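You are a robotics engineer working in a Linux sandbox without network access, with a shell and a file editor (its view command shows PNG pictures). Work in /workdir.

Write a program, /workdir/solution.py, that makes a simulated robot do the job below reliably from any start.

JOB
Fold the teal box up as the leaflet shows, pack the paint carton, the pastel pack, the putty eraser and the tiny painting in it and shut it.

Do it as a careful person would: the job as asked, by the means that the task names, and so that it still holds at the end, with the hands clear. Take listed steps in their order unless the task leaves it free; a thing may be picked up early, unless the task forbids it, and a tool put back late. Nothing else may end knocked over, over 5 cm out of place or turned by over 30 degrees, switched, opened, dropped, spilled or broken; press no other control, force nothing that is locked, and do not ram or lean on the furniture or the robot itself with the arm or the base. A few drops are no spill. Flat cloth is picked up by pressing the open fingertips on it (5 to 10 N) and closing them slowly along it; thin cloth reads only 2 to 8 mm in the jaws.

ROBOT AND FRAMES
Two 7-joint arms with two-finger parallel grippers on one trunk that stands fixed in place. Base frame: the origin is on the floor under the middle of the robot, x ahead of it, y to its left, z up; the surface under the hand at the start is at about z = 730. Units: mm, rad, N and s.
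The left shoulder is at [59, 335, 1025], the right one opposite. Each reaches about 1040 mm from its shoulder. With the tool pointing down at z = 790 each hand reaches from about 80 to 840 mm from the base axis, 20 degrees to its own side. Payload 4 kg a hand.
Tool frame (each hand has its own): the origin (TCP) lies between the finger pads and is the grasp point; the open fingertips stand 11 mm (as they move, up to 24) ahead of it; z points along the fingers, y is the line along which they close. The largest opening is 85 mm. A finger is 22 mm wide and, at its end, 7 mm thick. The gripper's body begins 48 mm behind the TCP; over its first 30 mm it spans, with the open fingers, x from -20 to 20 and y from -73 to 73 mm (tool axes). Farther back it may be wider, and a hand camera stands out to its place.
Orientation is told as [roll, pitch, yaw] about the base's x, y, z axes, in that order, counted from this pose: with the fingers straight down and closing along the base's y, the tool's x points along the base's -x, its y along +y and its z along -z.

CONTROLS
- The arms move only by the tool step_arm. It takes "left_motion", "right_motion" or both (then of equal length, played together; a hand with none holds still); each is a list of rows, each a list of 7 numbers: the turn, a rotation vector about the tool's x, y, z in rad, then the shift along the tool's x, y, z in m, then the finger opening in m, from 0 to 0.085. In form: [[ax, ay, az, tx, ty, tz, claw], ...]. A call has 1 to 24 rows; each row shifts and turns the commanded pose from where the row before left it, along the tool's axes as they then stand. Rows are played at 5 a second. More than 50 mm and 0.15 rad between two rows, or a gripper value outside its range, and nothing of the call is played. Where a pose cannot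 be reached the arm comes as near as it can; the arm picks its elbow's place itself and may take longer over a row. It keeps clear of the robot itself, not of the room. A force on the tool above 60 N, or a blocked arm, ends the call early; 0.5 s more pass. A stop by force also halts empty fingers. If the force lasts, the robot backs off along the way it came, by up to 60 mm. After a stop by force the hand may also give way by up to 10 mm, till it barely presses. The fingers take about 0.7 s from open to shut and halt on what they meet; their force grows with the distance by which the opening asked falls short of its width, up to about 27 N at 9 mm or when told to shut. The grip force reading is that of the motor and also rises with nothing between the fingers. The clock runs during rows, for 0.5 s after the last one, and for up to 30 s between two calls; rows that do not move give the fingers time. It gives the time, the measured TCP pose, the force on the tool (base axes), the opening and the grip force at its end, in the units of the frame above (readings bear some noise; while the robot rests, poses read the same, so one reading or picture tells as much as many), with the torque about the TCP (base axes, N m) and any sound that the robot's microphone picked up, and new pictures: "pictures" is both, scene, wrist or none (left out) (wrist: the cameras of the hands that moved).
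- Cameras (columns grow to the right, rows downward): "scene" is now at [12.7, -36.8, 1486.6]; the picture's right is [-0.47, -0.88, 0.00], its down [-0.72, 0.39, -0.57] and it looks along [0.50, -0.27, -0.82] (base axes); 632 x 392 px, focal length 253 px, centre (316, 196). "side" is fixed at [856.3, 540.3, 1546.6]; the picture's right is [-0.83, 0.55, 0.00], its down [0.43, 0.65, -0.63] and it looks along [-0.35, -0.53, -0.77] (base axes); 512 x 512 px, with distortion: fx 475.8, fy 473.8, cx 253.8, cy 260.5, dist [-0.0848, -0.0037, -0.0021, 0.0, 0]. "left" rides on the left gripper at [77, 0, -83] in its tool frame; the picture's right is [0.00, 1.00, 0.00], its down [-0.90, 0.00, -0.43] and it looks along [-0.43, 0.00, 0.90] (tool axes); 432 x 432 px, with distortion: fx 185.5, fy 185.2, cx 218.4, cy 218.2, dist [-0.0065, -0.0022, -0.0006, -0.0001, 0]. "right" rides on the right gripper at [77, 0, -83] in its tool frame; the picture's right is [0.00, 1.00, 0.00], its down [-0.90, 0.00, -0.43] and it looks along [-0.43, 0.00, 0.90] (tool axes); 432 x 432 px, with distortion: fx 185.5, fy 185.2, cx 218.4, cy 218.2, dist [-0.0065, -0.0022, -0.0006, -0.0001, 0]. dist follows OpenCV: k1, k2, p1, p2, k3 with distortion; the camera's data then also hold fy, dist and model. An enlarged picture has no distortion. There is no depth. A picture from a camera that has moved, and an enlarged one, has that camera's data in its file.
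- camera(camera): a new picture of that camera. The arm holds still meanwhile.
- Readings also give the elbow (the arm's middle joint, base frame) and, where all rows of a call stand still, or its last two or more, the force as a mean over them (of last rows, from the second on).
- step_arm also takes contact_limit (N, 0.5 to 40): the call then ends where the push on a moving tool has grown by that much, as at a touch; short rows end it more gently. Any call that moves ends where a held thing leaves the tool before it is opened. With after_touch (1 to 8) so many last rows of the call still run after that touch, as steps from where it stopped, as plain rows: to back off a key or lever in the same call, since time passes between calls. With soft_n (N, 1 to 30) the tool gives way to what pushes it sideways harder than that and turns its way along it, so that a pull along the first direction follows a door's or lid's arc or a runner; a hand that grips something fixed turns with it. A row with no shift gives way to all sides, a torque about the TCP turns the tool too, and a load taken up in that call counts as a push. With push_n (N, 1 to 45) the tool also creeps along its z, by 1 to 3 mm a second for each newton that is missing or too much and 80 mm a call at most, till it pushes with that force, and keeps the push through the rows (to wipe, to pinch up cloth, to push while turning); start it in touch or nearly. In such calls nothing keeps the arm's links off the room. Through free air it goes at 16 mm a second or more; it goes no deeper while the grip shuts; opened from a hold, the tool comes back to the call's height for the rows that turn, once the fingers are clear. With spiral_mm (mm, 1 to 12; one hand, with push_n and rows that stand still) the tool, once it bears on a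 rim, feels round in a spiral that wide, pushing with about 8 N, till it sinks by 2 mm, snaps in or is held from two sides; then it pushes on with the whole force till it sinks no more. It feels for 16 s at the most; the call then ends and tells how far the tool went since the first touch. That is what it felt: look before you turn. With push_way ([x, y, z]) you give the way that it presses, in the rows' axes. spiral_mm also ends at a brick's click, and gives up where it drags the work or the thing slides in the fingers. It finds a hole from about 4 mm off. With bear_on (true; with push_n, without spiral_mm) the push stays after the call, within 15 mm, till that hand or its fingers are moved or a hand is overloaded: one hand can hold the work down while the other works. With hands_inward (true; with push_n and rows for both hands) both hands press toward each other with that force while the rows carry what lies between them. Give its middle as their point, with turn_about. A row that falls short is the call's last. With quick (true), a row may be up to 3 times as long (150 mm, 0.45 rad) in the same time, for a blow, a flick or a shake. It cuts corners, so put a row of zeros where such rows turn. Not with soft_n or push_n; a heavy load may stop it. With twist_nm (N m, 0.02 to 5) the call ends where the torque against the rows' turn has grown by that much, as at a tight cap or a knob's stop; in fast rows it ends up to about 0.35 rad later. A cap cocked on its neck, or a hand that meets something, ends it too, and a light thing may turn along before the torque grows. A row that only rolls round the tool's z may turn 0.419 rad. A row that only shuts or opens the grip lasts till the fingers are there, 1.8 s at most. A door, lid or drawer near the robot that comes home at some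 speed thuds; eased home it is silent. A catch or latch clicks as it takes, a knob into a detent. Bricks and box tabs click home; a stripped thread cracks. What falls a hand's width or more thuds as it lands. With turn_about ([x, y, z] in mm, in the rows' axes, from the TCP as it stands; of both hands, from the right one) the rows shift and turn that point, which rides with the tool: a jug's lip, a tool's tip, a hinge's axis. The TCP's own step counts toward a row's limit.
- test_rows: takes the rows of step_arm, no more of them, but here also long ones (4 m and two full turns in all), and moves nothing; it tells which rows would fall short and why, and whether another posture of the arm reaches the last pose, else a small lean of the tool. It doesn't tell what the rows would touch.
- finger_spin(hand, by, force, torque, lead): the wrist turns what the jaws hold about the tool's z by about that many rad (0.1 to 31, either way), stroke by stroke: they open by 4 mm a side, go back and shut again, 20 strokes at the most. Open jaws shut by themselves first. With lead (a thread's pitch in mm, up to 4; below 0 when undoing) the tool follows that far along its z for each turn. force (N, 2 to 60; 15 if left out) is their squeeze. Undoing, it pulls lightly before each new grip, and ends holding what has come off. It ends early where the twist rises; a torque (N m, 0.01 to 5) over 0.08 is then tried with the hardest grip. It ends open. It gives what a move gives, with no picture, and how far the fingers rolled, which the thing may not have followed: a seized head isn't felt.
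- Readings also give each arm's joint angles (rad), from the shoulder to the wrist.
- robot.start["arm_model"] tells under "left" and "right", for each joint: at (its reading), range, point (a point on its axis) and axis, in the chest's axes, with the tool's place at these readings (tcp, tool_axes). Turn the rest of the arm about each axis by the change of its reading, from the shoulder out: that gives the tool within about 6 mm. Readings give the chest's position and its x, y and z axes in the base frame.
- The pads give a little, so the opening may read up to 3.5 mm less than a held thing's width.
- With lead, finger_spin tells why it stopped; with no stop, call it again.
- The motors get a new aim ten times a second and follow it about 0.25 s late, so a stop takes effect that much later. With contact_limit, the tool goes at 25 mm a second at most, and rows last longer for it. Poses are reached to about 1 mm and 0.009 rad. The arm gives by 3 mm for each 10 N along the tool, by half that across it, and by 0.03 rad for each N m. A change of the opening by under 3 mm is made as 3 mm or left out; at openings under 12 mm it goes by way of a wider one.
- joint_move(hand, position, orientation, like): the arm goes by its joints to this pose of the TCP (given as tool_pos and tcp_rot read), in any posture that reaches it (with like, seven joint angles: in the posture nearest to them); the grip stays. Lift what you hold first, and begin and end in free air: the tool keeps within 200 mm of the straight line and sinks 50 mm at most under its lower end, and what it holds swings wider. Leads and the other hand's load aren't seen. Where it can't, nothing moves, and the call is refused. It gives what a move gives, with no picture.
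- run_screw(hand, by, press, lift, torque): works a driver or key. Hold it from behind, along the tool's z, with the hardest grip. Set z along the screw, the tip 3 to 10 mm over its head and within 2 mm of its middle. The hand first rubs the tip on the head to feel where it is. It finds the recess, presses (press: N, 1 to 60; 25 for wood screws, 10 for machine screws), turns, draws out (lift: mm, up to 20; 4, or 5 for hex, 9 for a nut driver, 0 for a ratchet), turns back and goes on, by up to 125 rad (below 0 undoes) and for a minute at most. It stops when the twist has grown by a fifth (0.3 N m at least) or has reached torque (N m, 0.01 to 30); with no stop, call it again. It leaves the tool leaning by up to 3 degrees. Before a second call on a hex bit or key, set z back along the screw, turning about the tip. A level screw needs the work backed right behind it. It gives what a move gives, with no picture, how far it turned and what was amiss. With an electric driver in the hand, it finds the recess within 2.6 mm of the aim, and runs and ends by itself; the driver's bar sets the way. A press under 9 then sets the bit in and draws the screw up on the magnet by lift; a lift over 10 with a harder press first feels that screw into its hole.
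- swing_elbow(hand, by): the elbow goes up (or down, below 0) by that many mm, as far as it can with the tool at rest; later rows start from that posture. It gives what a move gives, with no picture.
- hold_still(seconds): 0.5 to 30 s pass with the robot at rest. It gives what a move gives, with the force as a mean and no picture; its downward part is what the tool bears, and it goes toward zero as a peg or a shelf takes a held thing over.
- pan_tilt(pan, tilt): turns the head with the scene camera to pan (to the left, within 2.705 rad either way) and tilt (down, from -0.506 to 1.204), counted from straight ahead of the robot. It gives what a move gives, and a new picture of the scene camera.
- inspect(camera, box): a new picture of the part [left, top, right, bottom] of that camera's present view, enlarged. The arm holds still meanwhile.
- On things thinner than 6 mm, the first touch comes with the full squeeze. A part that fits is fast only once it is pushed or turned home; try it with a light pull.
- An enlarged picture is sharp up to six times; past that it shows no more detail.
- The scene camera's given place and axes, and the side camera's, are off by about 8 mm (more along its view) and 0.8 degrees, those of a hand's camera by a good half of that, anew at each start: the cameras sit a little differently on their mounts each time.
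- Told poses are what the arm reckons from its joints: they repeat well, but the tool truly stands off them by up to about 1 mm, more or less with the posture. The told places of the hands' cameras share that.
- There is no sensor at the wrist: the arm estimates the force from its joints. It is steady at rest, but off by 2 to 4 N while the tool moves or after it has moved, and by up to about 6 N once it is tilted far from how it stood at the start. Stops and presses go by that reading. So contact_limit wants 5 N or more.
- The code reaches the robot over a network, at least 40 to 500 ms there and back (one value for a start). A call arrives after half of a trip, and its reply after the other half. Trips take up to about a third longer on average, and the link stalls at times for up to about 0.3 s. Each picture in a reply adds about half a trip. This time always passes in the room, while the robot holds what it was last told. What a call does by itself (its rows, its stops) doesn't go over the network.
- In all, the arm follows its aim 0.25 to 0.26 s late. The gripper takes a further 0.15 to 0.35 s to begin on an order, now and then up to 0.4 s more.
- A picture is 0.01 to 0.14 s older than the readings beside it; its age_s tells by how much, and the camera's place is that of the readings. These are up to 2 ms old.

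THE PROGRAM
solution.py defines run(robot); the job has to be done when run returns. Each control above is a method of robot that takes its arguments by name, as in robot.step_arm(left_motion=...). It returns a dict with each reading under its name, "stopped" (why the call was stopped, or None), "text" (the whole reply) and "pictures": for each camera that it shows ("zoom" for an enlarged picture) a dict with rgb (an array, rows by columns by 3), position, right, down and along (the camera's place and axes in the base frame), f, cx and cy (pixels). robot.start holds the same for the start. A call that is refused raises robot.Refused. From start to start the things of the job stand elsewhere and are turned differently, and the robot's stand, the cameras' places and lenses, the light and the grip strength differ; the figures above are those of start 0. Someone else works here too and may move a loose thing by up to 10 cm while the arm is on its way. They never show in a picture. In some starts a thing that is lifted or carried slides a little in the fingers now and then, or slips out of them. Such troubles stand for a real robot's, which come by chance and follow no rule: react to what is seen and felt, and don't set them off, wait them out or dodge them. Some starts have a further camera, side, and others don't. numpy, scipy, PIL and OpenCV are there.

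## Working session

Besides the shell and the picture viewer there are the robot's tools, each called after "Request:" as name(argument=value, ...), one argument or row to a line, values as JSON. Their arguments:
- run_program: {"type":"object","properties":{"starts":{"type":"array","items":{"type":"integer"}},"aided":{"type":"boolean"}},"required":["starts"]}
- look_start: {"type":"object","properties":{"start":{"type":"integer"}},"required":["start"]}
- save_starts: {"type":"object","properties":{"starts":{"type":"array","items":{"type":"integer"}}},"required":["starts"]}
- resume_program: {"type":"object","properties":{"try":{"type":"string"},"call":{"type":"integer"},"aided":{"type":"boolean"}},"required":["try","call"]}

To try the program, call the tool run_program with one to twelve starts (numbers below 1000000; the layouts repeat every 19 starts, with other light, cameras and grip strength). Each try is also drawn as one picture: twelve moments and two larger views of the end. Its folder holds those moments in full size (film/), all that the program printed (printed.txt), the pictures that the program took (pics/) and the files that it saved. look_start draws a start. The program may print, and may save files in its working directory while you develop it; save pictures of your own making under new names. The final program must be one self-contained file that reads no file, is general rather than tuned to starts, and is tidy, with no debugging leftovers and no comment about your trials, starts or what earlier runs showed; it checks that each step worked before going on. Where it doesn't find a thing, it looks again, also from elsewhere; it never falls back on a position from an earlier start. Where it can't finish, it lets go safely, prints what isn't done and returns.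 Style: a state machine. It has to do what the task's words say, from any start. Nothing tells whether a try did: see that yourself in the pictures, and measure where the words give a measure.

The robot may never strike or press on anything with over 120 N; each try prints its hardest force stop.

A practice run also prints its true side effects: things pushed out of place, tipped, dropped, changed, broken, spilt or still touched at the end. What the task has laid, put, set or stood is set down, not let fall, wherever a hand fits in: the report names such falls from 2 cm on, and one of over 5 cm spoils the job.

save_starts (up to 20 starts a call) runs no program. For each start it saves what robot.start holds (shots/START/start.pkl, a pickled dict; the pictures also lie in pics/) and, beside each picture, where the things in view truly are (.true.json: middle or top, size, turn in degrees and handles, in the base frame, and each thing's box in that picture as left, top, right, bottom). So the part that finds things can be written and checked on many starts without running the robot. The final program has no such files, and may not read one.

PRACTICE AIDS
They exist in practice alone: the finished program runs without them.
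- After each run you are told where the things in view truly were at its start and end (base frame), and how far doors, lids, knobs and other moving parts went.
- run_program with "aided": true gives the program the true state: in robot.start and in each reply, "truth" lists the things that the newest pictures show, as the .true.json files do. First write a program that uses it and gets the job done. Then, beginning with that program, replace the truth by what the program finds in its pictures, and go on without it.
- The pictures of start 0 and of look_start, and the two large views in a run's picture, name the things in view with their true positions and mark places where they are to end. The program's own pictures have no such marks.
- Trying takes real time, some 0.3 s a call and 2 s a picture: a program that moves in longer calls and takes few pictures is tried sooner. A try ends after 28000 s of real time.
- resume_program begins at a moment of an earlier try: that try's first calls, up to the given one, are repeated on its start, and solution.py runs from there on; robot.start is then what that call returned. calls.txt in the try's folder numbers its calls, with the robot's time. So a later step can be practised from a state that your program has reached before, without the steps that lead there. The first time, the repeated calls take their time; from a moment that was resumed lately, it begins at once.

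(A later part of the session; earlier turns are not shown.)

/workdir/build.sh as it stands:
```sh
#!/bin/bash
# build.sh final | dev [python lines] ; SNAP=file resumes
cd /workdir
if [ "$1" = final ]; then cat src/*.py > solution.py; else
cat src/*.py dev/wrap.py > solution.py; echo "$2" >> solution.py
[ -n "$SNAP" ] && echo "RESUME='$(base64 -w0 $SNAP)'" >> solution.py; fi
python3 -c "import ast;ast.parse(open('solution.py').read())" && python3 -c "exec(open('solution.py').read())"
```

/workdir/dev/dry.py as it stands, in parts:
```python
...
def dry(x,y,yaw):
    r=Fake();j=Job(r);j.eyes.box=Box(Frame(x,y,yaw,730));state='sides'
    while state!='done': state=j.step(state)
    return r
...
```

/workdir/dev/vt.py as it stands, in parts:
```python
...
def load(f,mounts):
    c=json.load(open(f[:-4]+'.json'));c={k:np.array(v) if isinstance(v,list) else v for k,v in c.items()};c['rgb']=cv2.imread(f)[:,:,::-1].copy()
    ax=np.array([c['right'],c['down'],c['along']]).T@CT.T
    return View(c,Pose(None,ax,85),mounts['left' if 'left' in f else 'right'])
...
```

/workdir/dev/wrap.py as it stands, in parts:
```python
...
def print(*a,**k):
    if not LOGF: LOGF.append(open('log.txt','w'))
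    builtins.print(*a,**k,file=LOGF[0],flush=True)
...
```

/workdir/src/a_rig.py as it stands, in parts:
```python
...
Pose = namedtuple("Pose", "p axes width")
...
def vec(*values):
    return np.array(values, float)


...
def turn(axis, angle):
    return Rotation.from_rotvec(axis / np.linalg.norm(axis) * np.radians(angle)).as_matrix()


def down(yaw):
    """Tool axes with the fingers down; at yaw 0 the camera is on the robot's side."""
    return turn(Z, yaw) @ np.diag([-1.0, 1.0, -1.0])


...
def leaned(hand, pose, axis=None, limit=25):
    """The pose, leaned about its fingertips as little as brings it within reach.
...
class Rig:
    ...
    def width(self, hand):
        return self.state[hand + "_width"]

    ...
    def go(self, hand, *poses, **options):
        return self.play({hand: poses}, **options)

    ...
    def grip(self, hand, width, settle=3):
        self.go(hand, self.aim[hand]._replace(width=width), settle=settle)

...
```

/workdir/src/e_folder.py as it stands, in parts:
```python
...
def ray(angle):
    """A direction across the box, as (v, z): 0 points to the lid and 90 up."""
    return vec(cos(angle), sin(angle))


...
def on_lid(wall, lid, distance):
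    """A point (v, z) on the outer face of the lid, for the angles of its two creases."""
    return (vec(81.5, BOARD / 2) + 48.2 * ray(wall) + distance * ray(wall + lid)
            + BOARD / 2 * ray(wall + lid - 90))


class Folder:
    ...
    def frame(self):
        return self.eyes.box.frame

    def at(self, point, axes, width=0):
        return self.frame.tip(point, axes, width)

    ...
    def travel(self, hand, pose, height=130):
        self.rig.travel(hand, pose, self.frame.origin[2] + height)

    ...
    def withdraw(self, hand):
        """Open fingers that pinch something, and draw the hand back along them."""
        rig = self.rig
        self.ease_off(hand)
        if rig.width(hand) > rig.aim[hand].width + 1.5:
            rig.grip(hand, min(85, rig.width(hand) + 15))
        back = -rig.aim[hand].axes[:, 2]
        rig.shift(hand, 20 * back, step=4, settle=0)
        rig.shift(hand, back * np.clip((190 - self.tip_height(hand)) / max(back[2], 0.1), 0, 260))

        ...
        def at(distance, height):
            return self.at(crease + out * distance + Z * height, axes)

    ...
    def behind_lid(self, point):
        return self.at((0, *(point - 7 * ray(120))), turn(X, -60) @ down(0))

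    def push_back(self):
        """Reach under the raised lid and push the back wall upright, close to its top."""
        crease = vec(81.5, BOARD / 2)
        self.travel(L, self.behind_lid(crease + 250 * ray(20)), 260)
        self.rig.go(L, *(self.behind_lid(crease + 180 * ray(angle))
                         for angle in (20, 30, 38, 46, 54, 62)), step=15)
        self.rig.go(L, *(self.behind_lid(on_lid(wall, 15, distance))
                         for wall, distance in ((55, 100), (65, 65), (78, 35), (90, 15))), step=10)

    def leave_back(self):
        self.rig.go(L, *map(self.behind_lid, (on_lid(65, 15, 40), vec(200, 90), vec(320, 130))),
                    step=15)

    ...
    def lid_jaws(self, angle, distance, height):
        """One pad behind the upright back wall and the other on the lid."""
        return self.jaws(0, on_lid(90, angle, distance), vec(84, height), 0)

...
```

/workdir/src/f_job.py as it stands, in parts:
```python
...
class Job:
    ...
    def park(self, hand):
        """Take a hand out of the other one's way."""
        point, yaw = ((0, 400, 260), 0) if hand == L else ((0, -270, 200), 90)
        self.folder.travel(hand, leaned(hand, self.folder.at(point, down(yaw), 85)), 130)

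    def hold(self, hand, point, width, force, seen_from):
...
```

Request:
resume_program(
  try="054_start44",
  call=191,
  aided=true,
)

```text
start 44: the program ran to its end; ended at 739 s after 150 calls; force stops 0; side effects: none; picture: runs/056_start44/film.png
truly, at the start (base frame, mm): teal box middle [396.0, 131.0, 731.0], turned -35.0 degrees; paint carton middle [427.0, -140.0, 740.0], turned -109.0 degrees; teal box inside top [397.0, 132.0, 733.0], turned -35.0 degrees; pastel pack middle [340.0, -249.0, 739.0], turned 49.0 degrees; putty eraser middle [524.0, -224.0, 738.0], turned 142.0 degrees; tiny painting middle [444.0, -316.0, 738.0], turned -167.0 degrees; teal box right side middle [499.0, 59.0, 731.0], turned to 0.0 degrees (shut 90.0, open 0.0); teal box right front ear middle [437.0, -29.0, 731.0], turned to -0.0 degrees (shut 90.0, open 0.0); teal box front wall middle [335.0, 45.0, 731.0], turned to -0.0 degrees (shut 90.0, open 0.0); teal box right back ear middle [559.0, 145.0, 731.0], turned to 0.0 degrees (shut 90.0, open 0.0); box leaflet middle [714.0, -2.0, 863.0], turned -99.0 degrees; teal box wall top middle [319.0, 22.0, 731.0], turned to -0.0 degrees (shut 90.0, open 0.0); teal box back wall middle [457.0, 218.0, 731.0], turned to -0.0 degrees (shut 90.0, open 0.0); teal box inner wall middle [304.0, 0.0, 731.0], turned to 0.0 degrees (shut 90.0, open 0.0); teal box left side middle [293.0, 203.0, 731.0], turned to 0.0 degrees (shut 90.0, open 0.0); teal box left front ear middle [232.0, 116.0, 731.0], turned to -0.0 degrees (shut 90.0, open 0.0)
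truly, at the end (base frame, mm): teal box middle [458.0, 142.0, 731.0], turned -24.0 degrees; paint carton middle [427.0, -140.0, 740.0], turned -109.0 degrees; teal box inside top [459.0, 143.0, 733.0], turned -24.0 degrees; pastel pack middle [340.0, -249.0, 739.0], turned 49.0 degrees; putty eraser middle [524.0, -224.0, 738.0], turned 142.0 degrees; tiny painting middle [444.0, -316.0, 738.0], turned -167.0 degrees; teal box inner wall middle [420.0, 57.0, 786.0], turned to 70.6 degrees (shut 90.0, open 0.0); teal box left side middle [364.0, 184.0, 756.0], turned to 86.4 degrees (shut 90.0, open 0.0); teal box left front ear middle [358.0, 98.0, 757.0], turned to 85.3 degrees (shut 90.0, open 0.0); teal box wall top middle [412.0, 38.0, 772.0], turned to 32.6 degrees (shut 90.0, open 0.0); teal box left back ear middle [402.0, 281.0, 755.0], turned to -11.1 degrees (shut 90.0, open 0.0); teal box front wall middle [418.0, 53.0, 750.0], turned to 49.7 degrees (shut 90.0, open 0.0); teal box right front ear middle [493.0, 37.0, 758.0], turned to 85.0 degrees (shut 90.0, open 0.0); teal box right side middle [552.0, 99.0, 756.0], turned to 85.1 degrees (shut 90.0, open 0.0); teal box back wall middle [501.0, 238.0, 732.0], turned to 0.2 degrees (shut 90.0, open 0.0); teal box right back ear middle [598.0, 194.0, 755.0], turned to -6.8 degrees (shut 90.0, open 0.0)
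truly, parts that move: teal box right side turns from 90 (shut) to 0 (open) degrees: 0 at the start, 0 to 142.6 on the way, 85.1 at the end; teal box right front ear turns from 90 (shut) to 0 (open) degrees: -0 at the start, -18.4 to 144.3 on the way, 85 at the end; teal box front wall turns from 90 (shut) to 0 (open) degrees: -0 at the start, -0.1 to 90.6 on the way, 49.7 at the end; teal box right back ear turns from 90 (shut) to 0 (open) degrees: 0 at the start, -18.3 to 0 on the way, -6.8 at the end; teal box wall top turns from 90 (shut) to 0 (open) degrees: -0 at the start, -0 to 59.2 on the way, 32.6 at the end; teal box back wall turns from 90 (shut) to 0 (open) degrees: -0 at the start, -0.7 to 2 on the way, 0.2 at the end; teal box inner wall turns from 90 (shut) to 0 (open) degrees: 0 at the start, 0 to 123.3 on the way, 70.6 at the end; teal box left side turns from 90 (shut) to 0 (open) degrees: 0 at the start, 0 to 145 on the way, 86.4 at the end
END front_wall #341 t739 RS=85 RFE=85 FW=50 RBE=-7 WT=33 BW=0 IW=71 LS=86 LFE=85 LWg=0 FL=0 LID=-0 LBE=-11 RWg=0 | survey1 place2 sides5 front_ears5 front_wall13 recover9 | stops 0  GIVEUP the step 'front_wall' keeps failing
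```

```bash
cd /workdir; cut -c1-230 $(ls -d runs/*_start44 | tail -1)/log.txt | head -60
```

```text
== recover #191 t460
   NOTE 202 heard: thud

  #206 sh 0.77 mv [ 41.  -18.3] err [ 0.4 -0.1] 0.1 | RS=85 RFE=85 FW=50 RBE=-7 WT=33 IW=71 LS=86 LFE=85 LBE=-11 | FW 66/50
== front_wall #206 t490
   NOTE 207 left hand out of reach, approached as far as the arm can: row 17 (row 17: joint 6, 7 at its end (1 is at the shoulder); short by 16.0 mm and 0.122 rad)

== recover #207 t496
   NOTE 209 left hand out of reach, approached as far as the arm can: row 4 (row 4: joint 6, 7 at its end (1 is at the shoulder); short by 5.0 mm and 0.0 rad)

   NOTE 210 left hand out of reach, approached as far as the arm can: row 3 (row 3: joint 6, 7 at its end (1 is at the shoulder); short by 4.0 mm and 0.017 rad)

   NOTE 215 left hand out of reach, approached as far as the arm can: row 1 (row 1: joint 6, 7 at its end (1 is at the shoulder); short by 20.0 mm and 0.0 rad)

  #222 sh 0.77 mv [ 0.  -1.1] err [ 0.4 -1.2] 0.1 |  |
== front_wall #222 t521
   NOTE 223 left hand out of reach, approached as far as the arm can: row 17 (row 17: joint 6, 7 at its end (1 is at the shoulder); short by 15.0 mm and 0.105 rad)

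== recover #223 t526
   NOTE 225 left hand out of reach, approached as far as the arm can: row 4 (row 4: joint 6, 7 at its end (1 is at the shoulder); short by 5.0 mm and 0.0 rad)

   NOTE 226 left hand out of reach, approached as far as the arm can: row 2 (row 2: joint 6, 7 at its end (1 is at the shoulder); short by 4.0 mm and 0.0 rad)

   NOTE 227 left hand out of reach, approached as far as the arm can: row 2 (row 2: joint 6, 7 at its end (1 is at the shoulder); short by 5.0 mm and 0.017 rad)

   NOTE 232 left hand out of reach, approached as far as the arm can: row 1 (row 1: joint 6, 7 at its end (1 is at the shoulder); short by 20.0 mm and 0.0 rad)

  #239 sh 0.77 mv [-0.3  0. ] err [ 0.1 -1.1] 0.1 |  |
== front_wall #239 t552
   NOTE 240 left hand out of reach, approached as far as the arm can: row 17 (row 17: joint 6, 7 at its end (1 is at the shoulder); short by 16.0 mm and 0.105 rad)

== recover #240 t557
   NOTE 242 left hand out of reach, approached as far as the arm can: row 4 (row 4: joint 6, 7 at its end (1 is at the shoulder); short by 5.0 mm and 0.0 rad)

   NOTE 243 left hand out of reach, approached as far as the arm can: row 3 (row 3: joint 6, 7 at its end (1 is at the shoulder); short by 4.0 mm and 0.0 rad)

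   NOTE 248 left hand out of reach, approached as far as the arm can: row 1 (row 1: joint 6, 7 at its end (1 is at the shoulder); short by 20.0 mm and 0.0 rad)

  #255 sh 0.78 mv [ 0.4 -0.2] err [ 0.5 -1.3] 0.1 |  |
== front_wall #255 t582
   NOTE 256 left hand out of reach, approached as far as the arm can: row 17 (row 17: joint 6, 7 at its end (1 is at the shoulder); short by 16.0 mm and 0.122 rad)

== recover #256 t587
   NOTE 258 left hand out of reach, approached as far as the arm can: row 4 (row 4: joint 6, 7 at its end (1 is at the shoulder); short by 5.0 mm and 0.0 rad)

   NOTE 264 left hand out of reach, approached as far as the arm can: row 1 (row 1: joint 6, 7 at its end (1 is at the shoulder); short by 28.0 mm and 0.0 rad)

  #271 sh 0.76 mv [-0.2 -0.1] err [ 0.3 -1.5] 0.1 |  |
== front_wall #271 t612
   NOTE 272 left hand out of reach, approached as far as the arm can: row 17 (row 17: joint 6, 7 at its end (1 is at the shoulder); short by 16.0 mm and 0.122 rad)

== recover #272 t617
   NOTE 274 left hand out of reach, approached as far as the arm can: row 4 (row 4: joint 6, 7 at its end (1 is at the shoulder); short by 5.0 mm and 0.0 rad)

   NOTE 280 left hand out of reach, approached as far as the arm can: row 1 (row 1: joint 6, 7 at its end (1 is at the shoulder); short by 28.0 mm and 0.0 rad)

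  #287 sh 0.76 mv [0.2 0.5] err [ 0.5 -1. ] 0.1 |  |
== front_wall #287 t642
   NOTE 288 left hand out of reach, approached as far as the arm can: row 17 (row 17: joint 6, 7 at its end (1 is at the shoulder); short by 16.0 mm and 0.122 rad)
```

```bash
cd /workdir; python3 - <<'EOF'
def sub(f,a,b):
    s=open(f).read(); assert s.count(a)==1,(f,a,s.count(a)); open(f,'w').write(s.replace(a,b))
sub('src/e_folder.py','''            rig.grip(hand, min(85, rig.width(hand) + 15))
''','''            rig.grip(hand, 85 if rig.width(hand) < 20 else min(85, rig.width(hand) + 15), settle=6)
''')
sub('src/f_job.py','''        point, yaw = ((0, 400, 260), 0) if hand == L else ((0, -270, 200), 90)
        self.folder.travel(hand, leaned(hand, self.folder.at(point, down(yaw), 85)), 130)
''','''        offset, yaw = ((0, 400, 270), 45) if hand == L else ((0, -270, 210), 90)
        pose = Pose(self.eyes.box.frame.origin + offset, down(yaw), 85)
        self.folder.travel(hand, leaned(hand, pose), 130)
''')
EOF
SNAP=runs/054_start44/snap_0191_recover.bin ./build.sh dev "STOP_AT='wings';MAXV=8"; OMP_NUM_THREADS=1 python3 dev/dry.py "[(x,y,w) for x,y in ((370,30),(410,-20),(420,150),(500,130),(560,70),(480,190)) for w in (-15,15)]" 330 | sed 's/<front_ears//g;s/<back_ears//g;s/<wings//g;s/travel</t</g'
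```

```text
(370, 30, -15) el-275 
(370, 30, 15) el-259 L t<lift:f<flap j4 4; L lift:f<flap j4 5; L push_back<back_wall j4 6; L leave_back<back_wall j4 3; L push_back<shut j4 6; L roll_lid<shut j4 4
(410, -20, -15) el-277 
(410, -20, 15) el-269 L push_back<back_wall j4 3; L t<park<back_wall j35 95; L roll_lid<shut j17 60; L tuck_flap<shut j17 112
(420, 150, -15) el-229 L t<push_back<back_wall j67 23; L push_back<back_wall j67 15; L leave_back<back_wall j67 17; L t<push_back<shut j67 23; L push_back<shut j67 15
(420, 150, 15) el-227 
(500, 130, -15) el-225 L t<push_back<back_wall j67 42; L push_back<back_wall j67 35; L leave_back<back_wall j67 37; L t<park<back_wall j67 13; L t<push_back<shut j67 42; L push_back<shut j67 35
(500, 130, 15) el-227 
(560, 70, -15) el-229 L t<push_back<back_wall j67 43; L push_back<back_wall j67 37; L leave_back<back_wall j67 38; L t<park<back_wall j67 37; L t<push_back<shut j67 43; L push_back<shut j67 37
(560, 70, 15) el-235 R t<swing_ear:rfe j4 7; R t<bend:rs j4 7; R bend:rs j4 3
(480, 190, -15) el-226 L t<push_back<back_wall j67 65; L push_back<back_wall j67 58; L leave_back<back_wall j67 61; L t<park<back_wall j67 60; L t<push_back<shut j67 65; L push_back<shut j67 58
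(480, 190, 15) el-230 R t<swing_ear:rfe j4 6
```

Request:
resume_program(
  try="054_start44",
  call=191,
  aided=true,
)

```text
start 44: the program ran to its end; ended at 666 s after 101 calls; force stops 0; side effects: none; picture: runs/057_start44/film.png
truly, at the start (base frame, mm): teal box middle [396.0, 131.0, 731.0], turned -35.0 degrees; paint carton middle [427.0, -140.0, 740.0], turned -109.0 degrees; teal box inside top [397.0, 132.0, 733.0], turned -35.0 degrees; pastel pack middle [340.0, -249.0, 739.0], turned 49.0 degrees; putty eraser middle [524.0, -224.0, 738.0], turned 142.0 degrees; tiny painting middle [444.0, -316.0, 738.0], turned -167.0 degrees; teal box right side middle [499.0, 59.0, 731.0], turned to 0.0 degrees (shut 90.0, open 0.0); teal box right front ear middle [437.0, -29.0, 731.0], turned to -0.0 degrees (shut 90.0, open 0.0); teal box front wall middle [335.0, 45.0, 731.0], turned to -0.0 degrees (shut 90.0, open 0.0); teal box right back ear middle [559.0, 145.0, 731.0], turned to 0.0 degrees (shut 90.0, open 0.0); box leaflet middle [714.0, -2.0, 863.0], turned -99.0 degrees; teal box wall top middle [319.0, 22.0, 731.0], turned to -0.0 degrees (shut 90.0, open 0.0); teal box back wall middle [457.0, 218.0, 731.0], turned to -0.0 degrees (shut 90.0, open 0.0); teal box inner wall middle [304.0, 0.0, 731.0], turned to 0.0 degrees (shut 90.0, open 0.0); teal box left side middle [293.0, 203.0, 731.0], turned to 0.0 degrees (shut 90.0, open 0.0); teal box left front ear middle [232.0, 116.0, 731.0], turned to -0.0 degrees (shut 90.0, open 0.0)
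truly, at the end (base frame, mm): teal box middle [405.0, 119.0, 732.0], turned -9.0 degrees; paint carton middle [427.0, -140.0, 740.0], turned -109.0 degrees; teal box inside top [405.0, 120.0, 733.0], turned -9.0 degrees; pastel pack middle [340.0, -249.0, 739.0], turned 49.0 degrees; putty eraser middle [524.0, -224.0, 738.0], turned 142.0 degrees; tiny painting middle [444.0, -316.0, 738.0], turned -167.0 degrees; teal box inner wall middle [392.0, 34.0, 780.0], turned to 67.8 degrees (shut 90.0, open 0.0); teal box lid flap middle [450.0, 417.0, 732.0], turned to 0.7 degrees (shut 90.0, open 0.0); teal box wall top middle [388.0, 10.0, 773.0], turned to 49.6 degrees (shut 90.0, open 0.0); teal box left front ear middle [320.0, 50.0, 757.0], turned to 85.7 degrees (shut 90.0, open 0.0); teal box front wall middle [390.0, 24.0, 751.0], turned to 53.1 degrees (shut 90.0, open 0.0); teal box left side middle [303.0, 134.0, 756.0], turned to 87.2 degrees (shut 90.0, open 0.0); teal box left lid wing middle [322.0, 343.0, 732.0], turned to 0.3 degrees (shut 90.0, open 0.0); teal box lid middle [436.0, 323.0, 731.0], turned to 0.0 degrees (shut 90.0, open 0.0); teal box right side middle [506.0, 103.0, 756.0], turned to 87.2 degrees (shut 90.0, open 0.0); teal box right lid wing middle [550.0, 308.0, 732.0], turned to 0.2 degrees (shut 90.0, open 0.0)
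truly, parts that move: teal box right side turns from 90 (shut) to 0 (open) degrees: 0 at the start, 0 to 89.2 on the way, 87.2 at the end; teal box right front ear turns from 90 (shut) to 0 (open) degrees: -0 at the start, -0 to 92.7 on the way, 85.4 at the end; teal box front wall turns from 90 (shut) to 0 (open) degrees: -0 at the start, -0 to 90.7 on the way, 53.1 at the end; teal box right back ear turns from 90 (shut) to 0 (open) degrees: 0 at the start, -6.8 to 0 on the way, -6.7 at the end; teal box wall top turns from 90 (shut) to 0 (open) degrees: -0 at the start, -0 to 90.4 on the way, 49.6 at the end; teal box back wall turns from 90 (shut) to 0 (open) degrees: -0 at the start, -1.7 to 0.4 on the way, -0 at the end; teal box inner wall turns from 90 (shut) to 0 (open) degrees: 0 at the start, 0 to 120.3 on the way, 67.8 at the end; teal box left side turns from 90 (shut) to 0 (open) degrees: 0 at the start, 0 to 89.2 on the way, 87.2 at the end
END front_wall #292 t666 RS=87 RFE=85 FW=53 RBE=-7 WT=50 BW=-0 IW=68 LS=87 LFE=86 LWg=0 FL=1 LID=0 LBE=-11 RWg=0 | survey1 place2 sides5 front_ears5 front_wall7 recover1 | stops 0  GIVEUP the box cannot be made out
```

```bash
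cd /workdir; grep -v '^$' $(ls -d runs/*_start44 | tail -1)/log.txt | cut -c1-230 | head -40
```

```text
== recover #191 t460
  #206 sh 0.82 mv [-1.7 -4.3] err [0.3 0. ] 0.1 | RS=85 RFE=85 FW=52 RBE=-7 WT=33 IW=71 LS=87 LFE=86 LBE=-11 | FW 66/52
== front_wall #206 t491
  #209 sh 0.79 mv [-0.1 -0.1] err [ 0.2 -0. ] 0.1 |  |
  #213 sh 0.76 mv [ 0.4 -0.3] err [ 0.6 -0.3] 0.2 |  |
   roll_front #220 l [-0.1 50.6  8.9] F[-0.7 -1.1 40.1] w86 el542 | r [ 47.7 -76.3  24.8] F[ 0.2 -5.5 16.3] w34 el-13 | RS=88 RFE=92 FW=91 WT=70 IW=99 LFE=92 [-0.1  1. ]
   seat_front #235 l [-48.4 -82.3  86. ] F[-0.3 -1.3 -0.2] w0 el310 | r [ 48.3 -76.1  88.5] F[ 0.8 -0.  -0.9] w30 el-35 | RFE=85 FW=53 WT=51 IW=65 LFE=86 [-1.3  0.6]
  #239 sh 0.68 mv [2.3 0.3] err [ 3.6 -0.2] 0.8 |  | FW 46/53
== front_wall #239 t568
  #242 sh 0.52 mv [-0.2  0. ] err [ 3.3 -0.2] 0.8 |  |
  #246 FAIL sh 0.47 mv [0. 0.] err [ 3.3 -0.2] 0.8 |  |
  #248 FAIL sh 0.48 mv [0. 0.] err [ 3.3 -0.2] 0.8 |  |
  #250 sh 0.52 mv [-0.3  2.4] err [3.  2.2] 0.8 |  |
   roll_front #259 l [-0.8 47.9  9. ] F[-1.9 -0.7 39.8] w86 el535 | r [ 46.7 -67.8  27.5] F[ 1.6 11.3 17.6] w30 el-16 | FW=86 WT=71 IW=73 LS=89 LFE=89 [-2.6 -2.1]
   seat_front #275 l [-45.6 -81.1  38.1] F[-0.9 -2.4  0.6] w0 el273 | r [ 46.4 -75.6  84.2] F[0.6 0.  0.3] w30 el-34 | FW=53 WT=50 IW=68 LS=87 LFE=86 [ -7.3 -48.7]
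  #279 sh 0.69 mv [ -4.1 -48.3] err [3.3 0.2] 0.8 |  | FW 34/53
== front_wall #279 t650
  #282 FAIL sh 0.51 mv [0. 0.] err [3.3 0.2] 0.8 |  |
  #284 FAIL sh 0.55 mv [0. 0.] err [3.3 0.2] 0.8 |  |
  #286 FAIL sh 0.43 mv [0. 0.] err [3.3 0.2] 0.8 |  |
GIVEUP the box cannot be made out
END front_wall #292 t666 RS=87 RFE=85 FW=53 RBE=-7 WT=50 BW=-0 IW=68 LS=87 LFE=86 LWg=0 FL=1 LID=0 LBE=-11 RWg=0
```

```bash
cd /workdir
P="[(x,y,w) for x,y in ((370,30),(410,-20),(420,150),(500,130),(560,70),(480,190)) for w in (-15,0,12)]"
cp src/e_folder.py /tmp/e.bak; sed -i 's/turn(X, -60) @ down(0))/turn(X, -60) @ down(180))/; s/vec(84, height), 0)/vec(84, height), 180)/' src/e_folder.py
OMP_NUM_THREADS=1 python3 dev/dry.py "$P" 250 | sed 's/<front_ears//g;s/<back_ears//g;s/<wings//g;s/travel</t</g'; cp /tmp/e.bak src/e_folder.py; python3 - <<'EOF'
import pickle,numpy as np
st=pickle.load(open('/workdir/shots/0/start.pkl','rb'));print(np.round(st['arm_model']['left']['range'],2).tolist())
EOF
```

```text
(370, 30, -15) el-275 
(370, 30, 0) el-266 
(370, 30, 12) el-261 
(410, -20, -15) el-277 
(410, -20, 0) el-279 
(410, -20, 12) el-271 
(420, 150, -15) el-229 L t<push_back<shut j6 10
(420, 150, 0) el-227 
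(420, 150, 12) el-227 
(500, 130, -15) el-225 L t<push_back<back_wall j6 21; L t<push_back<shut j6 37
(500, 130, 0) el-225 
(500, 130, 12) el-227 
(560, 70, -15) el-229 L t<push_back<back_wall j6 12; L leave_back<back_wall j6 5; L t<push_back<shut j6 25
(560, 70, 0) el-233 
(560, 70, 12) el-235 R t<swing_ear:rfe j4 3
(480, 190, -15) el-226 L t<push_back<back_wall j6 19; L leave_back<back_wall j6 14; L t<park<back_wall j6 18; L t<push_back<shut j6 35
(480, 190, 0) el-227 
(480, 190, 12) el-229 
[[-3.05, 3.05], [-2.2, 2.2], [-3.05, 3.05], [0.03, 2.53], [-3.05, 3.05], [-2.04, 2.04], [-3.05, 3.05]]
```

```bash
cd /workdir; python3 - <<'EOF'
def sub(f,a,b):
    s=open(f).read(); assert s.count(a)==1,(f,a,s.count(a)); open(f,'w').write(s.replace(a,b))
sub('src/e_folder.py','turn(X, -60) @ down(0))','turn(X, -60) @ down(180))')
sub('src/e_folder.py','vec(84, height), 0)','vec(84, height), 180)')
sub('src/e_folder.py','''        self.travel(L, self.behind_lid(crease + 250 * ray(20)), 260)
        self.rig.go(L, *(self''','''        self.travel(L, self.at((0, 340, 170), turn(X, -25) @ down(180)), 260)
        self.rig.go(L, self.behind_lid(crease + 250 * ray(20)))
        self.rig.go(L, *(self''')
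sub('src/e_folder.py','''        self.rig.go(L, *map(self.behind_lid, (on_lid(65, 15, 40), vec(200, 90), vec(320, 130))),
                    step=15)''','''        self.rig.go(L, *map(self.behind_lid, (on_lid(65, 15, 40), vec(200, 90), vec(290, 110))),
                    self.at((0, 340, 150), turn(X, -35) @ down(180)), step=15)''')
EOF
P="[(x,y,w) for x,y in ((370,30),(410,-20),(420,150),(500,130),(560,70),(480,190)) for w in (-15,0,12)]"
OMP_NUM_THREADS=1 python3 dev/dry.py "$P" 250 | sed 's/<front_ears//g;s/<back_ears//g;s/<wings//g;s/travel</t</g' | grep -v "el-... $"; ./build.sh dev "MAXV=9"; cp -r src src_057
```

```text
(370, 30, 12) el-261 L t<park<shut j67 173
(560, 70, -15) el-229 L push_back<back_wall j6 3; L push_back<shut j6 3
(560, 70, 12) el-235 R t<swing_ear:rfe j4 3
(480, 190, -15) el-226 L push_back<back_wall j6 9; L push_back<shut j6 9
```

Request:
run_program(
  starts=[42,43,44,50,45],
  aided=true,
)

```text
start 42: the program ran to its end; ended at 1010 s after 433 calls; force stops 0; side effects: none; picture: runs/058_start42/film.png
truly, at the start (base frame, mm): teal box middle [599.0, 22.0, 731.0], turned 12.0 degrees; paint carton middle [458.0, -424.0, 740.0], turned -99.0 degrees; teal box inside top [599.0, 23.0, 733.0], turned 12.0 degrees; pastel pack middle [464.0, -272.0, 739.0], turned 24.0 degrees; putty eraser middle [353.0, -44.0, 738.0], turned -130.0 degrees; tiny painting middle [599.0, -314.0, 738.0], turned 40.0 degrees; teal box back wall middle [577.0, 125.0, 731.0], turned to -0.0 degrees (shut 90.0, open 0.0); teal box left back ear middle [454.0, 98.0, 731.0], turned to 0.0 degrees (shut 90.0, open 0.0); teal box left side middle [476.0, -5.0, 731.0], turned to 0.0 degrees (shut 90.0, open 0.0); teal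 box lid middle [556.0, 223.0, 731.0], turned to 0.0 degrees (shut 90.0, open 0.0); teal box left lid wing middle [442.0, 202.0, 731.0], turned to 0.0 degrees (shut 90.0, open 0.0); teal box right back ear middle [700.0, 151.0, 731.0], turned to 0.0 degrees (shut 90.0, open 0.0); teal box right side middle [722.0, 48.0, 731.0], turned to 0.0 degrees (shut 90.0, open 0.0); teal box front wall middle [621.0, -82.0, 731.0], turned to -0.0 degrees (shut 90.0, open 0.0); teal box right lid wing middle [668.0, 250.0, 731.0], turned to 0.0 degrees (shut 90.0, open 0.0); teal box left front ear middle [499.0, -110.0, 731.0], turned to -0.0 degrees (shut 90.0, open 0.0)
truly, at the end (base frame, mm): teal box middle [518.0, 216.0, 732.0], turned -1.0 degrees; paint carton middle [458.0, -424.0, 740.0], turned -99.0 degrees; teal box inside top [518.0, 218.0, 733.0], turned -1.0 degrees; pastel pack middle [464.0, -272.0, 739.0], turned 24.0 degrees; putty eraser middle [353.0, -44.0, 738.0], turned -130.0 degrees; tiny painting middle [599.0, -314.0, 738.0], turned 40.0 degrees; teal box right lid wing middle [623.0, 424.0, 749.0], turned to 75.4 degrees (shut 90.0, open 0.0); teal box lid flap middle [523.0, 518.0, 732.0], turned to 0.2 degrees (shut 90.0, open 0.0); teal box lid middle [521.0, 422.0, 731.0], turned to 0.0 degrees (shut 90.0, open 0.0); teal box right back ear middle [596.0, 301.0, 756.0], turned to 72.5 degrees (shut 90.0, open 0.0); teal box back wall middle [520.0, 322.0, 732.0], turned to -0.0 degrees (shut 90.0, open 0.0); teal box left lid wing middle [406.0, 427.0, 732.0], turned to 0.5 degrees (shut 90.0, open 0.0); teal box left back ear middle [444.0, 297.0, 756.0], turned to 86.9 degrees (shut 90.0, open 0.0); teal box right side middle [620.0, 215.0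, 756.0], turned to 89.1 degrees (shut 90.0, open 0.0); teal box left side middle [416.0, 218.0, 756.0], turned to 89.1 degrees (shut 90.0, open 0.0); teal box wall top middle [517.0, 138.0, 780.0], turned to 88.1 degrees (shut 90.0, open 0.0)
truly, parts that move: teal box back wall turns from 90 (shut) to 0 (open) degrees: -0 at the start, -1 to 0.4 on the way, -0 at the end; teal box left back ear turns from 90 (shut) to 0 (open) degrees: 0 at the start, -27.9 to 147 on the way, 86.9 at the end; teal box left side turns from 90 (shut) to 0 (open) degrees: 0 at the start, 0 to 146.5 on the way, 89.1 at the end; teal box lid turns from 90 (shut) to 0 (open) degrees: 0 at the start, -0.4 to 0.1 on the way, 0 at the end; teal box left lid wing turns from 90 (shut) to 0 (open) degrees: 0 at the start, 0 to 0.5 on the way, 0.5 at the end; teal box right back ear turns from 90 (shut) to 0 (open) degrees: 0 at the start, -15 to 146.7 on the way, 72.5 at the end; teal box right side turns from 90 (shut) to 0 (open) degrees: 0 at the start, 0 to 141.7 on the way, 89.1 at the end; teal box front wall turns from 90 (shut) to 0 (open) degrees: -0 at the start, -0.1 to 90.6 on the way, 89.4 at the end
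END wings #433 t1009 BW=-0 LBE=87 LS=89 LID=0 LWg=0 RBE=72 RS=89 FW=89 RWg=75 LFE=90 FL=0 IW=91 WT=88 RFE=90 | survey1 place2 sides5 front_ears3 front_wall4 back_ears3 wings10 recover8 | stops 25

start 43: the program ran to its end; ended at 994 s after 427 calls; force stops 0; side effects: none; picture: runs/058_start43/film.png
truly, at the start (base frame, mm): teal box middle [590.0, -10.0, 731.0], turned -4.0 degrees; paint carton middle [646.0, -317.0, 740.0], turned 36.0 degrees; teal box inside top [590.0, -8.0, 733.0], turned -4.0 degrees; pastel pack middle [550.0, -450.0, 739.0], turned 19.0 degrees; putty eraser middle [789.0, -275.0, 738.0], turned 154.0 degrees; tiny painting middle [781.0, -464.0, 738.0], turned -92.0 degrees; teal box left side middle [465.0, -2.0, 731.0], turned to 0.0 degrees (shut 90.0, open 0.0); teal box left back ear middle [471.0, 103.0, 731.0], turned to 0.0 degrees (shut 90.0, open 0.0); teal box left front ear middle [458.0, -109.0, 731.0], turned to -0.0 degrees (shut 90.0, open 0.0); teal box left lid wing middle [488.0, 206.0, 731.0], turned to 0.0 degrees (shut 90.0, open 0.0); teal box back wall middle [597.0, 96.0, 731.0], turned to -0.0 degrees (shut 90.0, open 0.0); teal box front wall middle [583.0, -116.0, 731.0], turned to -0.0 degrees (shut 90.0, open 0.0); teal box wall top middle [582.0, -143.0, 731.0], turned to -0.0 degrees (shut 90.0, open 0.0); teal box inner wall middle [580.0, -170.0, 731.0], turned to 0.0 degrees (shut 90.0, open 0.0); teal box lid middle [603.0, 196.0, 731.0], turned to 0.0 degrees (shut 90.0, open 0.0); teal box right side middle [715.0, -18.0, 731.0], turned to 0.0 degrees (shut 90.0, open 0.0)
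truly, at the end (base frame, mm): teal box middle [594.0, 146.0, 731.0], turned -2.0 degrees; paint carton middle [646.0, -317.0, 740.0], turned 36.0 degrees; teal box inside top [594.0, 147.0, 733.0], turned -2.0 degrees; pastel pack middle [550.0, -450.0, 739.0], turned 19.0 degrees; putty eraser middle [789.0, -275.0, 738.0], turned 154.0 degrees; tiny painting middle [781.0, -464.0, 738.0], turned -92.0 degrees; teal box right lid wing middle [699.0, 352.0, 750.0], turned to 80.8 degrees (shut 90.0, open 0.0); teal box lid flap middle [602.0, 448.0, 732.0], turned to 0.3 degrees (shut 90.0, open 0.0); teal box lid middle [599.0, 352.0, 731.0], turned to 0.0 degrees (shut 90.0, open 0.0); teal box right back ear middle [671.0, 224.0, 756.0], turned to 84.5 degrees (shut 90.0, open 0.0); teal box back wall middle [596.0, 251.0, 731.0], turned to -0.0 degrees (shut 90.0, open 0.0); teal box left lid wing middle [484.0, 358.0, 732.0], turned to 0.5 degrees (shut 90.0, open 0.0); teal box left back ear middle [521.0, 227.0, 756.0], turned to 87.4 degrees (shut 90.0, open 0.0); teal box right side middle [695.0, 143.0, 756.0], turned to 89.1 degrees (shut 90.0, open 0.0); teal box left side middle [492.0, 148.0, 756.0], turned to 89.1 degrees (shut 90.0, open 0.0); teal box wall top middle [591.0, 67.0, 780.0], turned to 88.4 degrees (shut 90.0, open 0.0)
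truly, parts that move: teal box left side turns from 90 (shut) to 0 (open) degrees: 0 at the start, 0 to 146.7 on the way, 89.1 at the end; teal box left back ear turns from 90 (shut) to 0 (open) degrees: 0 at the start, -27.9 to 147.8 on the way, 87.4 at the end; teal box left front ear turns from 90 (shut) to 0 (open) degrees: -0 at the start, -27.9 to 143.8 on the way, 89.6 at the end; teal box left lid wing turns from 90 (shut) to 0 (open) degrees: 0 at the start, 0 to 0.6 on the way, 0.5 at the end; teal box back wall turns from 90 (shut) to 0 (open) degrees: -0 at the start, -1.2 to 0.7 on the way, -0 at the end; teal box front wall turns from 90 (shut) to 0 (open) degrees: -0 at the start, -0.1 to 90.7 on the way, 89.4 at the end; teal box wall top turns from 90 (shut) to 0 (open) degrees: -0 at the start, -0 to 90.1 on the way, 88.4 at the end; teal box inner wall turns from 90 (shut) to 0 (open) degrees: 0 at the start, 0 to 123.4 on the way, 90.7 at the end
END wings #427 t994 LS=89 LBE=87 LFE=90 LWg=0 BW=-0 FW=89 WT=88 IW=91 LID=0 RS=89 FL=0 RWg=81 RBE=84 RFE=90 | survey1 place2 sides5 front_ears3 front_wall4 back_ears3 wings10 recover8 | stops 25

start 44: the program ran to its end; ended at 1089 s after 449 calls; force stops 0; side effects: none; picture: runs/058_start44/film.png
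truly, at the start (base frame, mm): teal box middle [396.0, 131.0, 731.0], turned -35.0 degrees; paint carton middle [427.0, -140.0, 740.0], turned -109.0 degrees; teal box inside top [397.0, 132.0, 733.0], turned -35.0 degrees; pastel pack middle [340.0, -249.0, 739.0], turned 49.0 degrees; putty eraser middle [524.0, -224.0, 738.0], turned 142.0 degrees; tiny painting middle [444.0, -316.0, 738.0], turned -167.0 degrees; teal box right side middle [499.0, 59.0, 731.0], turned to 0.0 degrees (shut 90.0, open 0.0); teal box right front ear middle [437.0, -29.0, 731.0], turned to -0.0 degrees (shut 90.0, open 0.0); teal box front wall middle [335.0, 45.0, 731.0], turned to -0.0 degrees (shut 90.0, open 0.0); teal box right back ear middle [559.0, 145.0, 731.0], turned to 0.0 degrees (shut 90.0, open 0.0); box leaflet middle [714.0, -2.0, 863.0], turned -99.0 degrees; teal box wall top middle [319.0, 22.0, 731.0], turned to -0.0 degrees (shut 90.0, open 0.0); teal box back wall middle [457.0, 218.0, 731.0], turned to -0.0 degrees (shut 90.0, open 0.0); teal box inner wall middle [304.0, 0.0, 731.0], turned to 0.0 degrees (shut 90.0, open 0.0); teal box left side middle [293.0, 203.0, 731.0], turned to 0.0 degrees (shut 90.0, open 0.0); teal box left front ear middle [232.0, 116.0, 731.0], turned to -0.0 degrees (shut 90.0, open 0.0)
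truly, at the end (base frame, mm): teal box middle [421.0, 150.0, 731.0], turned -11.0 degrees; paint carton middle [369.0, 159.0, 743.0], turned -100.0 degrees; teal box inside top [421.0, 152.0, 733.0], turned -11.0 degrees; pastel pack middle [423.0, 128.0, 742.0], turned 79.0 degrees; putty eraser middle [433.0, 191.0, 741.0], turned 170.0 degrees; tiny painting middle [482.0, 139.0, 741.0], turned -100.0 degrees; teal box wall top middle [406.0, 73.0, 780.0], turned to 86.5 degrees (shut 90.0, open 0.0); teal box right front ear middle [478.0, 60.0, 756.0], turned to 89.6 degrees (shut 90.0, open 0.0); teal box front wall middle [406.0, 69.0, 756.0], turned to 89.4 degrees (shut 90.0, open 0.0); teal box inner wall middle [407.0, 76.0, 756.0], turned to 92.7 degrees (shut 90.0, open 0.0); teal box lid flap middle [408.0, 81.0, 756.0], turned to 85.7 degrees (shut 90.0, open 0.0); teal box left front ear middle [335.0, 86.0, 756.0], turned to 89.6 degrees (shut 90.0, open 0.0); teal box lid middle [422.0, 157.0, 778.0], turned to 93.9 degrees (shut 90.0, open 0.0); teal box right side middle [521.0, 131.0, 756.0], turned to 89.4 degrees (shut 90.0, open 0.0); teal box right lid wing middle [516.0, 137.0, 759.0], turned to 92.8 degrees (shut 90.0, open 0.0); box leaflet middle [714.0, -2.0, 863.0], turned -99.0 degrees
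truly, parts that move: teal box right side turns from 90 (shut) to 0 (open) degrees: 0 at the start, 0 to 142.6 on the way, 89.4 at the end; teal box right front ear turns from 90 (shut) to 0 (open) degrees: -0 at the start, -18.4 to 142.4 on the way, 89.6 at the end; teal box front wall turns from 90 (shut) to 0 (open) degrees: -0 at the start, -0.1 to 90.6 on the way, 89.4 at the end; teal box right back ear turns from 90 (shut) to 0 (open) degrees: 0 at the start, -18.4 to 146.1 on the way, 89.5 at the end; teal box wall top turns from 90 (shut) to 0 (open) degrees: -0 at the start, -0 to 89.5 on the way, 86.5 at the end; teal box back wall turns from 90 (shut) to 0 (open) degrees: -0 at the start, -0.9 to 90.5 on the way, 87.5 at the end; teal box inner wall turns from 90 (shut) to 0 (open) degrees: 0 at the start, 0 to 122.5 on the way, 92.7 at the end; teal box left side turns from 90 (shut) to 0 (open) degrees: 0 at the start, 0 to 146.5 on the way, 89.4 at the end
END done #449 t1089 RS=89 RFE=90 FW=89 RBE=90 WT=86 BW=88 IW=93 LS=89 LFE=90 LWg=94 FL=86 LID=94 LBE=90 RWg=93 | survey1 place2 sides5 front_ears3 front_wall4 back_ears3 wings5 flap2 back_wall2 pack5 pick4 put4 shut1 | stops 5

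start 50: the program ran to its end; ended at 1053 s after 478 calls; force stops 0; side effects: none; picture: runs/058_start50/film.png
truly, at the start (base frame, mm): teal box middle [488.0, 54.0, 731.0], turned 36.0 degrees; paint carton middle [444.0, -352.0, 740.0], turned 66.0 degrees; teal box inside top [487.0, 56.0, 733.0], turned 36.0 degrees; pastel pack middle [637.0, -286.0, 739.0], turned -89.0 degrees; putty eraser middle [371.0, -162.0, 738.0], turned 95.0 degrees; tiny painting middle [467.0, -244.0, 738.0], turned -116.0 degrees; teal box right side middle [589.0, 129.0, 731.0], turned to 0.0 degrees (shut 90.0, open 0.0); teal box front wall middle [551.0, -31.0, 731.0], turned to -0.0 degrees (shut 90.0, open 0.0); teal box right front ear middle [653.0, 43.0, 731.0], turned to -0.0 degrees (shut 90.0, open 0.0); teal box back wall middle [425.0, 139.0, 731.0], turned to -0.0 degrees (shut 90.0, open 0.0); teal box right back ear middle [526.0, 214.0, 731.0], turned to 0.0 degrees (shut 90.0, open 0.0); teal box wall top middle [567.0, -53.0, 731.0], turned to -0.0 degrees (shut 90.0, open 0.0); teal box inner wall middle [583.0, -74.0, 731.0], turned to -0.0 degrees (shut 90.0, open 0.0); teal box left side middle [387.0, -20.0, 731.0], turned to 0.0 degrees (shut 90.0, open 0.0); box leaflet middle [826.0, 63.0, 863.0], turned -103.0 degrees; teal box left front ear middle [451.0, -107.0, 731.0], turned to -0.0 degrees (shut 90.0, open 0.0)
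truly, at the end (base frame, mm): teal box middle [474.0, 57.0, 731.0], turned 1.0 degrees; paint carton middle [422.0, 58.0, 743.0], turned 91.0 degrees; teal box inside top [474.0, 59.0, 733.0], turned 1.0 degrees; pastel pack middle [478.0, 36.0, 742.0], turned -89.0 degrees; putty eraser middle [371.0, -162.0, 738.0], turned 95.0 degrees; tiny painting middle [467.0, -244.0, 738.0], turned -116.0 degrees; teal box lid flap middle [470.0, 288.0, 886.0], turned to 47.4 degrees (shut 90.0, open 0.0); teal box lid middle [471.0, 231.0, 815.0], turned to -0.0 degrees (shut 90.0, open 0.0); teal box right lid wing middle [567.0, 223.0, 831.0], turned to 93.1 degrees (shut 90.0, open 0.0); teal box left lid wing middle [376.0, 219.0, 831.0], turned to 94.8 degrees (shut 90.0, open 0.0); teal box wall top middle [475.0, -22.0, 780.0], turned to 87.9 degrees (shut 90.0, open 0.0); teal box left front ear middle [402.0, -23.0, 756.0], turned to 89.6 degrees (shut 90.0, open 0.0); teal box front wall middle [475.0, -25.0, 756.0], turned to 89.4 degrees (shut 90.0, open 0.0); teal box inner wall middle [475.0, -18.0, 756.0], turned to 91.3 degrees (shut 90.0, open 0.0); teal box back wall middle [472.0, 156.0, 748.0], turned to 42.1 degrees (shut 90.0, open 0.0); teal box right front ear middle [548.0, -20.0, 756.0], turned to 89.6 degrees (shut 90.0, open 0.0)
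truly, parts that move: teal box right side turns from 90 (shut) to 0 (open) degrees: 0 at the start, -0.2 to 140.6 on the way, 89.1 at the end; teal box front wall turns from 90 (shut) to 0 (open) degrees: -0 at the start, -0.2 to 90.6 on the way, 89.4 at the end; teal box right front ear turns from 90 (shut) to 0 (open) degrees: -0 at the start, -12.7 to 144.1 on the way, 89.6 at the end; teal box back wall turns from 90 (shut) to 0 (open) degrees: -0 at the start, -1.2 to 90.4 on the way, 42.1 at the end; teal box right back ear turns from 90 (shut) to 0 (open) degrees: 0 at the start, -12.6 to 146.5 on the way, 87.3 at the end; teal box wall top turns from 90 (shut) to 0 (open) degrees: -0 at the start, -0 to 89.4 on the way, 87.9 at the end; teal box inner wall turns from 90 (shut) to 0 (open) degrees: -0 at the start, -0 to 123.4 on the way, 91.3 at the end; teal box left side turns from 90 (shut) to 0 (open) degrees: 0 at the start, -0.2 to 148.1 on the way, 89.1 at the end
END pick #478 t1052 RS=89 FW=89 RFE=90 BW=42 RBE=87 WT=88 IW=91 LS=89 LFE=90 RWg=93 FL=47 LID=-0 LWg=95 LBE=87 | survey1 place3 sides5 front_ears3 front_wall4 back_ears3 wings5 flap3 back_wall2 pack3 pick10 put2 search8 | stops 2

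start 45: the program ran to its end; ended at 1251 s after 486 calls; force stops 0; side effects: none; picture: runs/058_start45/film.png
truly, at the start (base frame, mm): teal box middle [431.0, -78.0, 731.0], turned -1.0 degrees; paint carton middle [381.0, -495.0, 740.0], turned 119.0 degrees; teal box inside top [431.0, -77.0, 733.0], turned -1.0 degrees; pastel pack middle [453.0, -373.0, 739.0], turned -114.0 degrees; putty eraser middle [637.0, -299.0, 738.0], turned 6.0 degrees; tiny painting middle [626.0, -490.0, 738.0], turned -119.0 degrees; teal box back wall middle [432.0, 27.0, 731.0], turned to -0.0 degrees (shut 90.0, open 0.0); teal box left back ear middle [307.0, 29.0, 731.0], turned to 0.0 degrees (shut 90.0, open 0.0); teal box left side middle [305.0, -76.0, 731.0], turned to 0.0 degrees (shut 90.0, open 0.0); teal box lid middle [434.0, 128.0, 731.0], turned to 0.0 degrees (shut 90.0, open 0.0); teal box left lid wing middle [319.0, 133.0, 731.0], turned to 0.0 degrees (shut 90.0, open 0.0); teal box right back ear middle [558.0, 25.0, 731.0], turned to 0.0 degrees (shut 90.0, open 0.0); teal box front wall middle [429.0, -184.0, 731.0], turned to -0.0 degrees (shut 90.0, open 0.0); teal box right side middle [556.0, -80.0, 731.0], turned to 0.0 degrees (shut 90.0, open 0.0); teal box left front ear middle [304.0, -184.0, 731.0], turned to -0.0 degrees (shut 90.0, open 0.0); teal box right lid wing middle [549.0, 129.0, 731.0], turned to 0.0 degrees (shut 90.0, open 0.0)
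truly, at the end (base frame, mm): teal box middle [449.0, 54.0, 731.0], turned -2.0 degrees; paint carton middle [395.0, 56.0, 743.0], turned -92.0 degrees; teal box inside top [449.0, 56.0, 733.0], turned -2.0 degrees; pastel pack middle [452.0, 31.0, 742.0], turned -92.0 degrees; putty eraser middle [455.0, 97.0, 741.0], turned -3.0 degrees; tiny painting middle [510.0, 52.0, 741.0], turned -92.0 degrees; teal box wall top middle [446.0, -24.0, 780.0], turned to 86.3 degrees (shut 90.0, open 0.0); teal box front wall middle [446.0, -28.0, 756.0], turned to 89.4 degrees (shut 90.0, open 0.0); teal box inner wall middle [446.0, -21.0, 756.0], turned to 92.8 degrees (shut 90.0, open 0.0); teal box lid flap middle [446.0, -16.0, 756.0], turned to 86.2 degrees (shut 90.0, open 0.0); teal box right front ear middle [518.0, -27.0, 756.0], turned to 89.6 degrees (shut 90.0, open 0.0); teal box left front ear middle [373.0, -22.0, 756.0], turned to 89.6 degrees (shut 90.0, open 0.0); teal box lid middle [449.0, 61.0, 778.0], turned to 93.5 degrees (shut 90.0, open 0.0); teal box right side middle [550.0, 50.0, 756.0], turned to 89.3 degrees (shut 90.0, open 0.0); teal box right lid wing middle [545.0, 55.0, 759.0], turned to 92.3 degrees (shut 90.0, open 0.0); teal box left lid wing middle [353.0, 62.0, 759.0], turned to 93.1 degrees (shut 90.0, open 0.0)
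truly, parts that move: teal box back wall turns from 90 (shut) to 0 (open) degrees: -0 at the start, -1.1 to 90.5 on the way, 87.8 at the end; teal box left back ear turns from 90 (shut) to 0 (open) degrees: 0 at the start, -27.9 to 147.6 on the way, 89.4 at the end; teal box left side turns from 90 (shut) to 0 (open) degrees: 0 at the start, 0 to 146.7 on the way, 89.1 at the end; teal box lid turns from 90 (shut) to 0 (open) degrees: 0 at the start, -0.5 to 93.5 on the way, 93.5 at the end; teal box left lid wing turns from 90 (shut) to 0 (open) degrees: 0 at the start, 0 to 156.9 on the way, 93.1 at the end; teal box right back ear turns from 90 (shut) to 0 (open) degrees: 0 at the start, -18.9 to 147.2 on the way, 89.4 at the end; teal box front wall turns from 90 (shut) to 0 (open) degrees: -0 at the start, -0.1 to 90.6 on the way, 89.4 at the end; teal box right side turns from 90 (shut) to 0 (open) degrees: 0 at the start, 0 to 142.8 on the way, 89.3 at the end
END done #486 t1251 BW=88 LBE=89 LS=89 LID=94 LWg=94 RBE=89 FW=89 RS=89 LFE=90 RWg=92 IW=93 WT=86 RFE=90 FL=86 | survey1 place2 sides5 front_ears4 front_wall4 back_ears3 wings5 flap2 back_wall2 pack7 pick8 put5 shut1 | stops 3
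```

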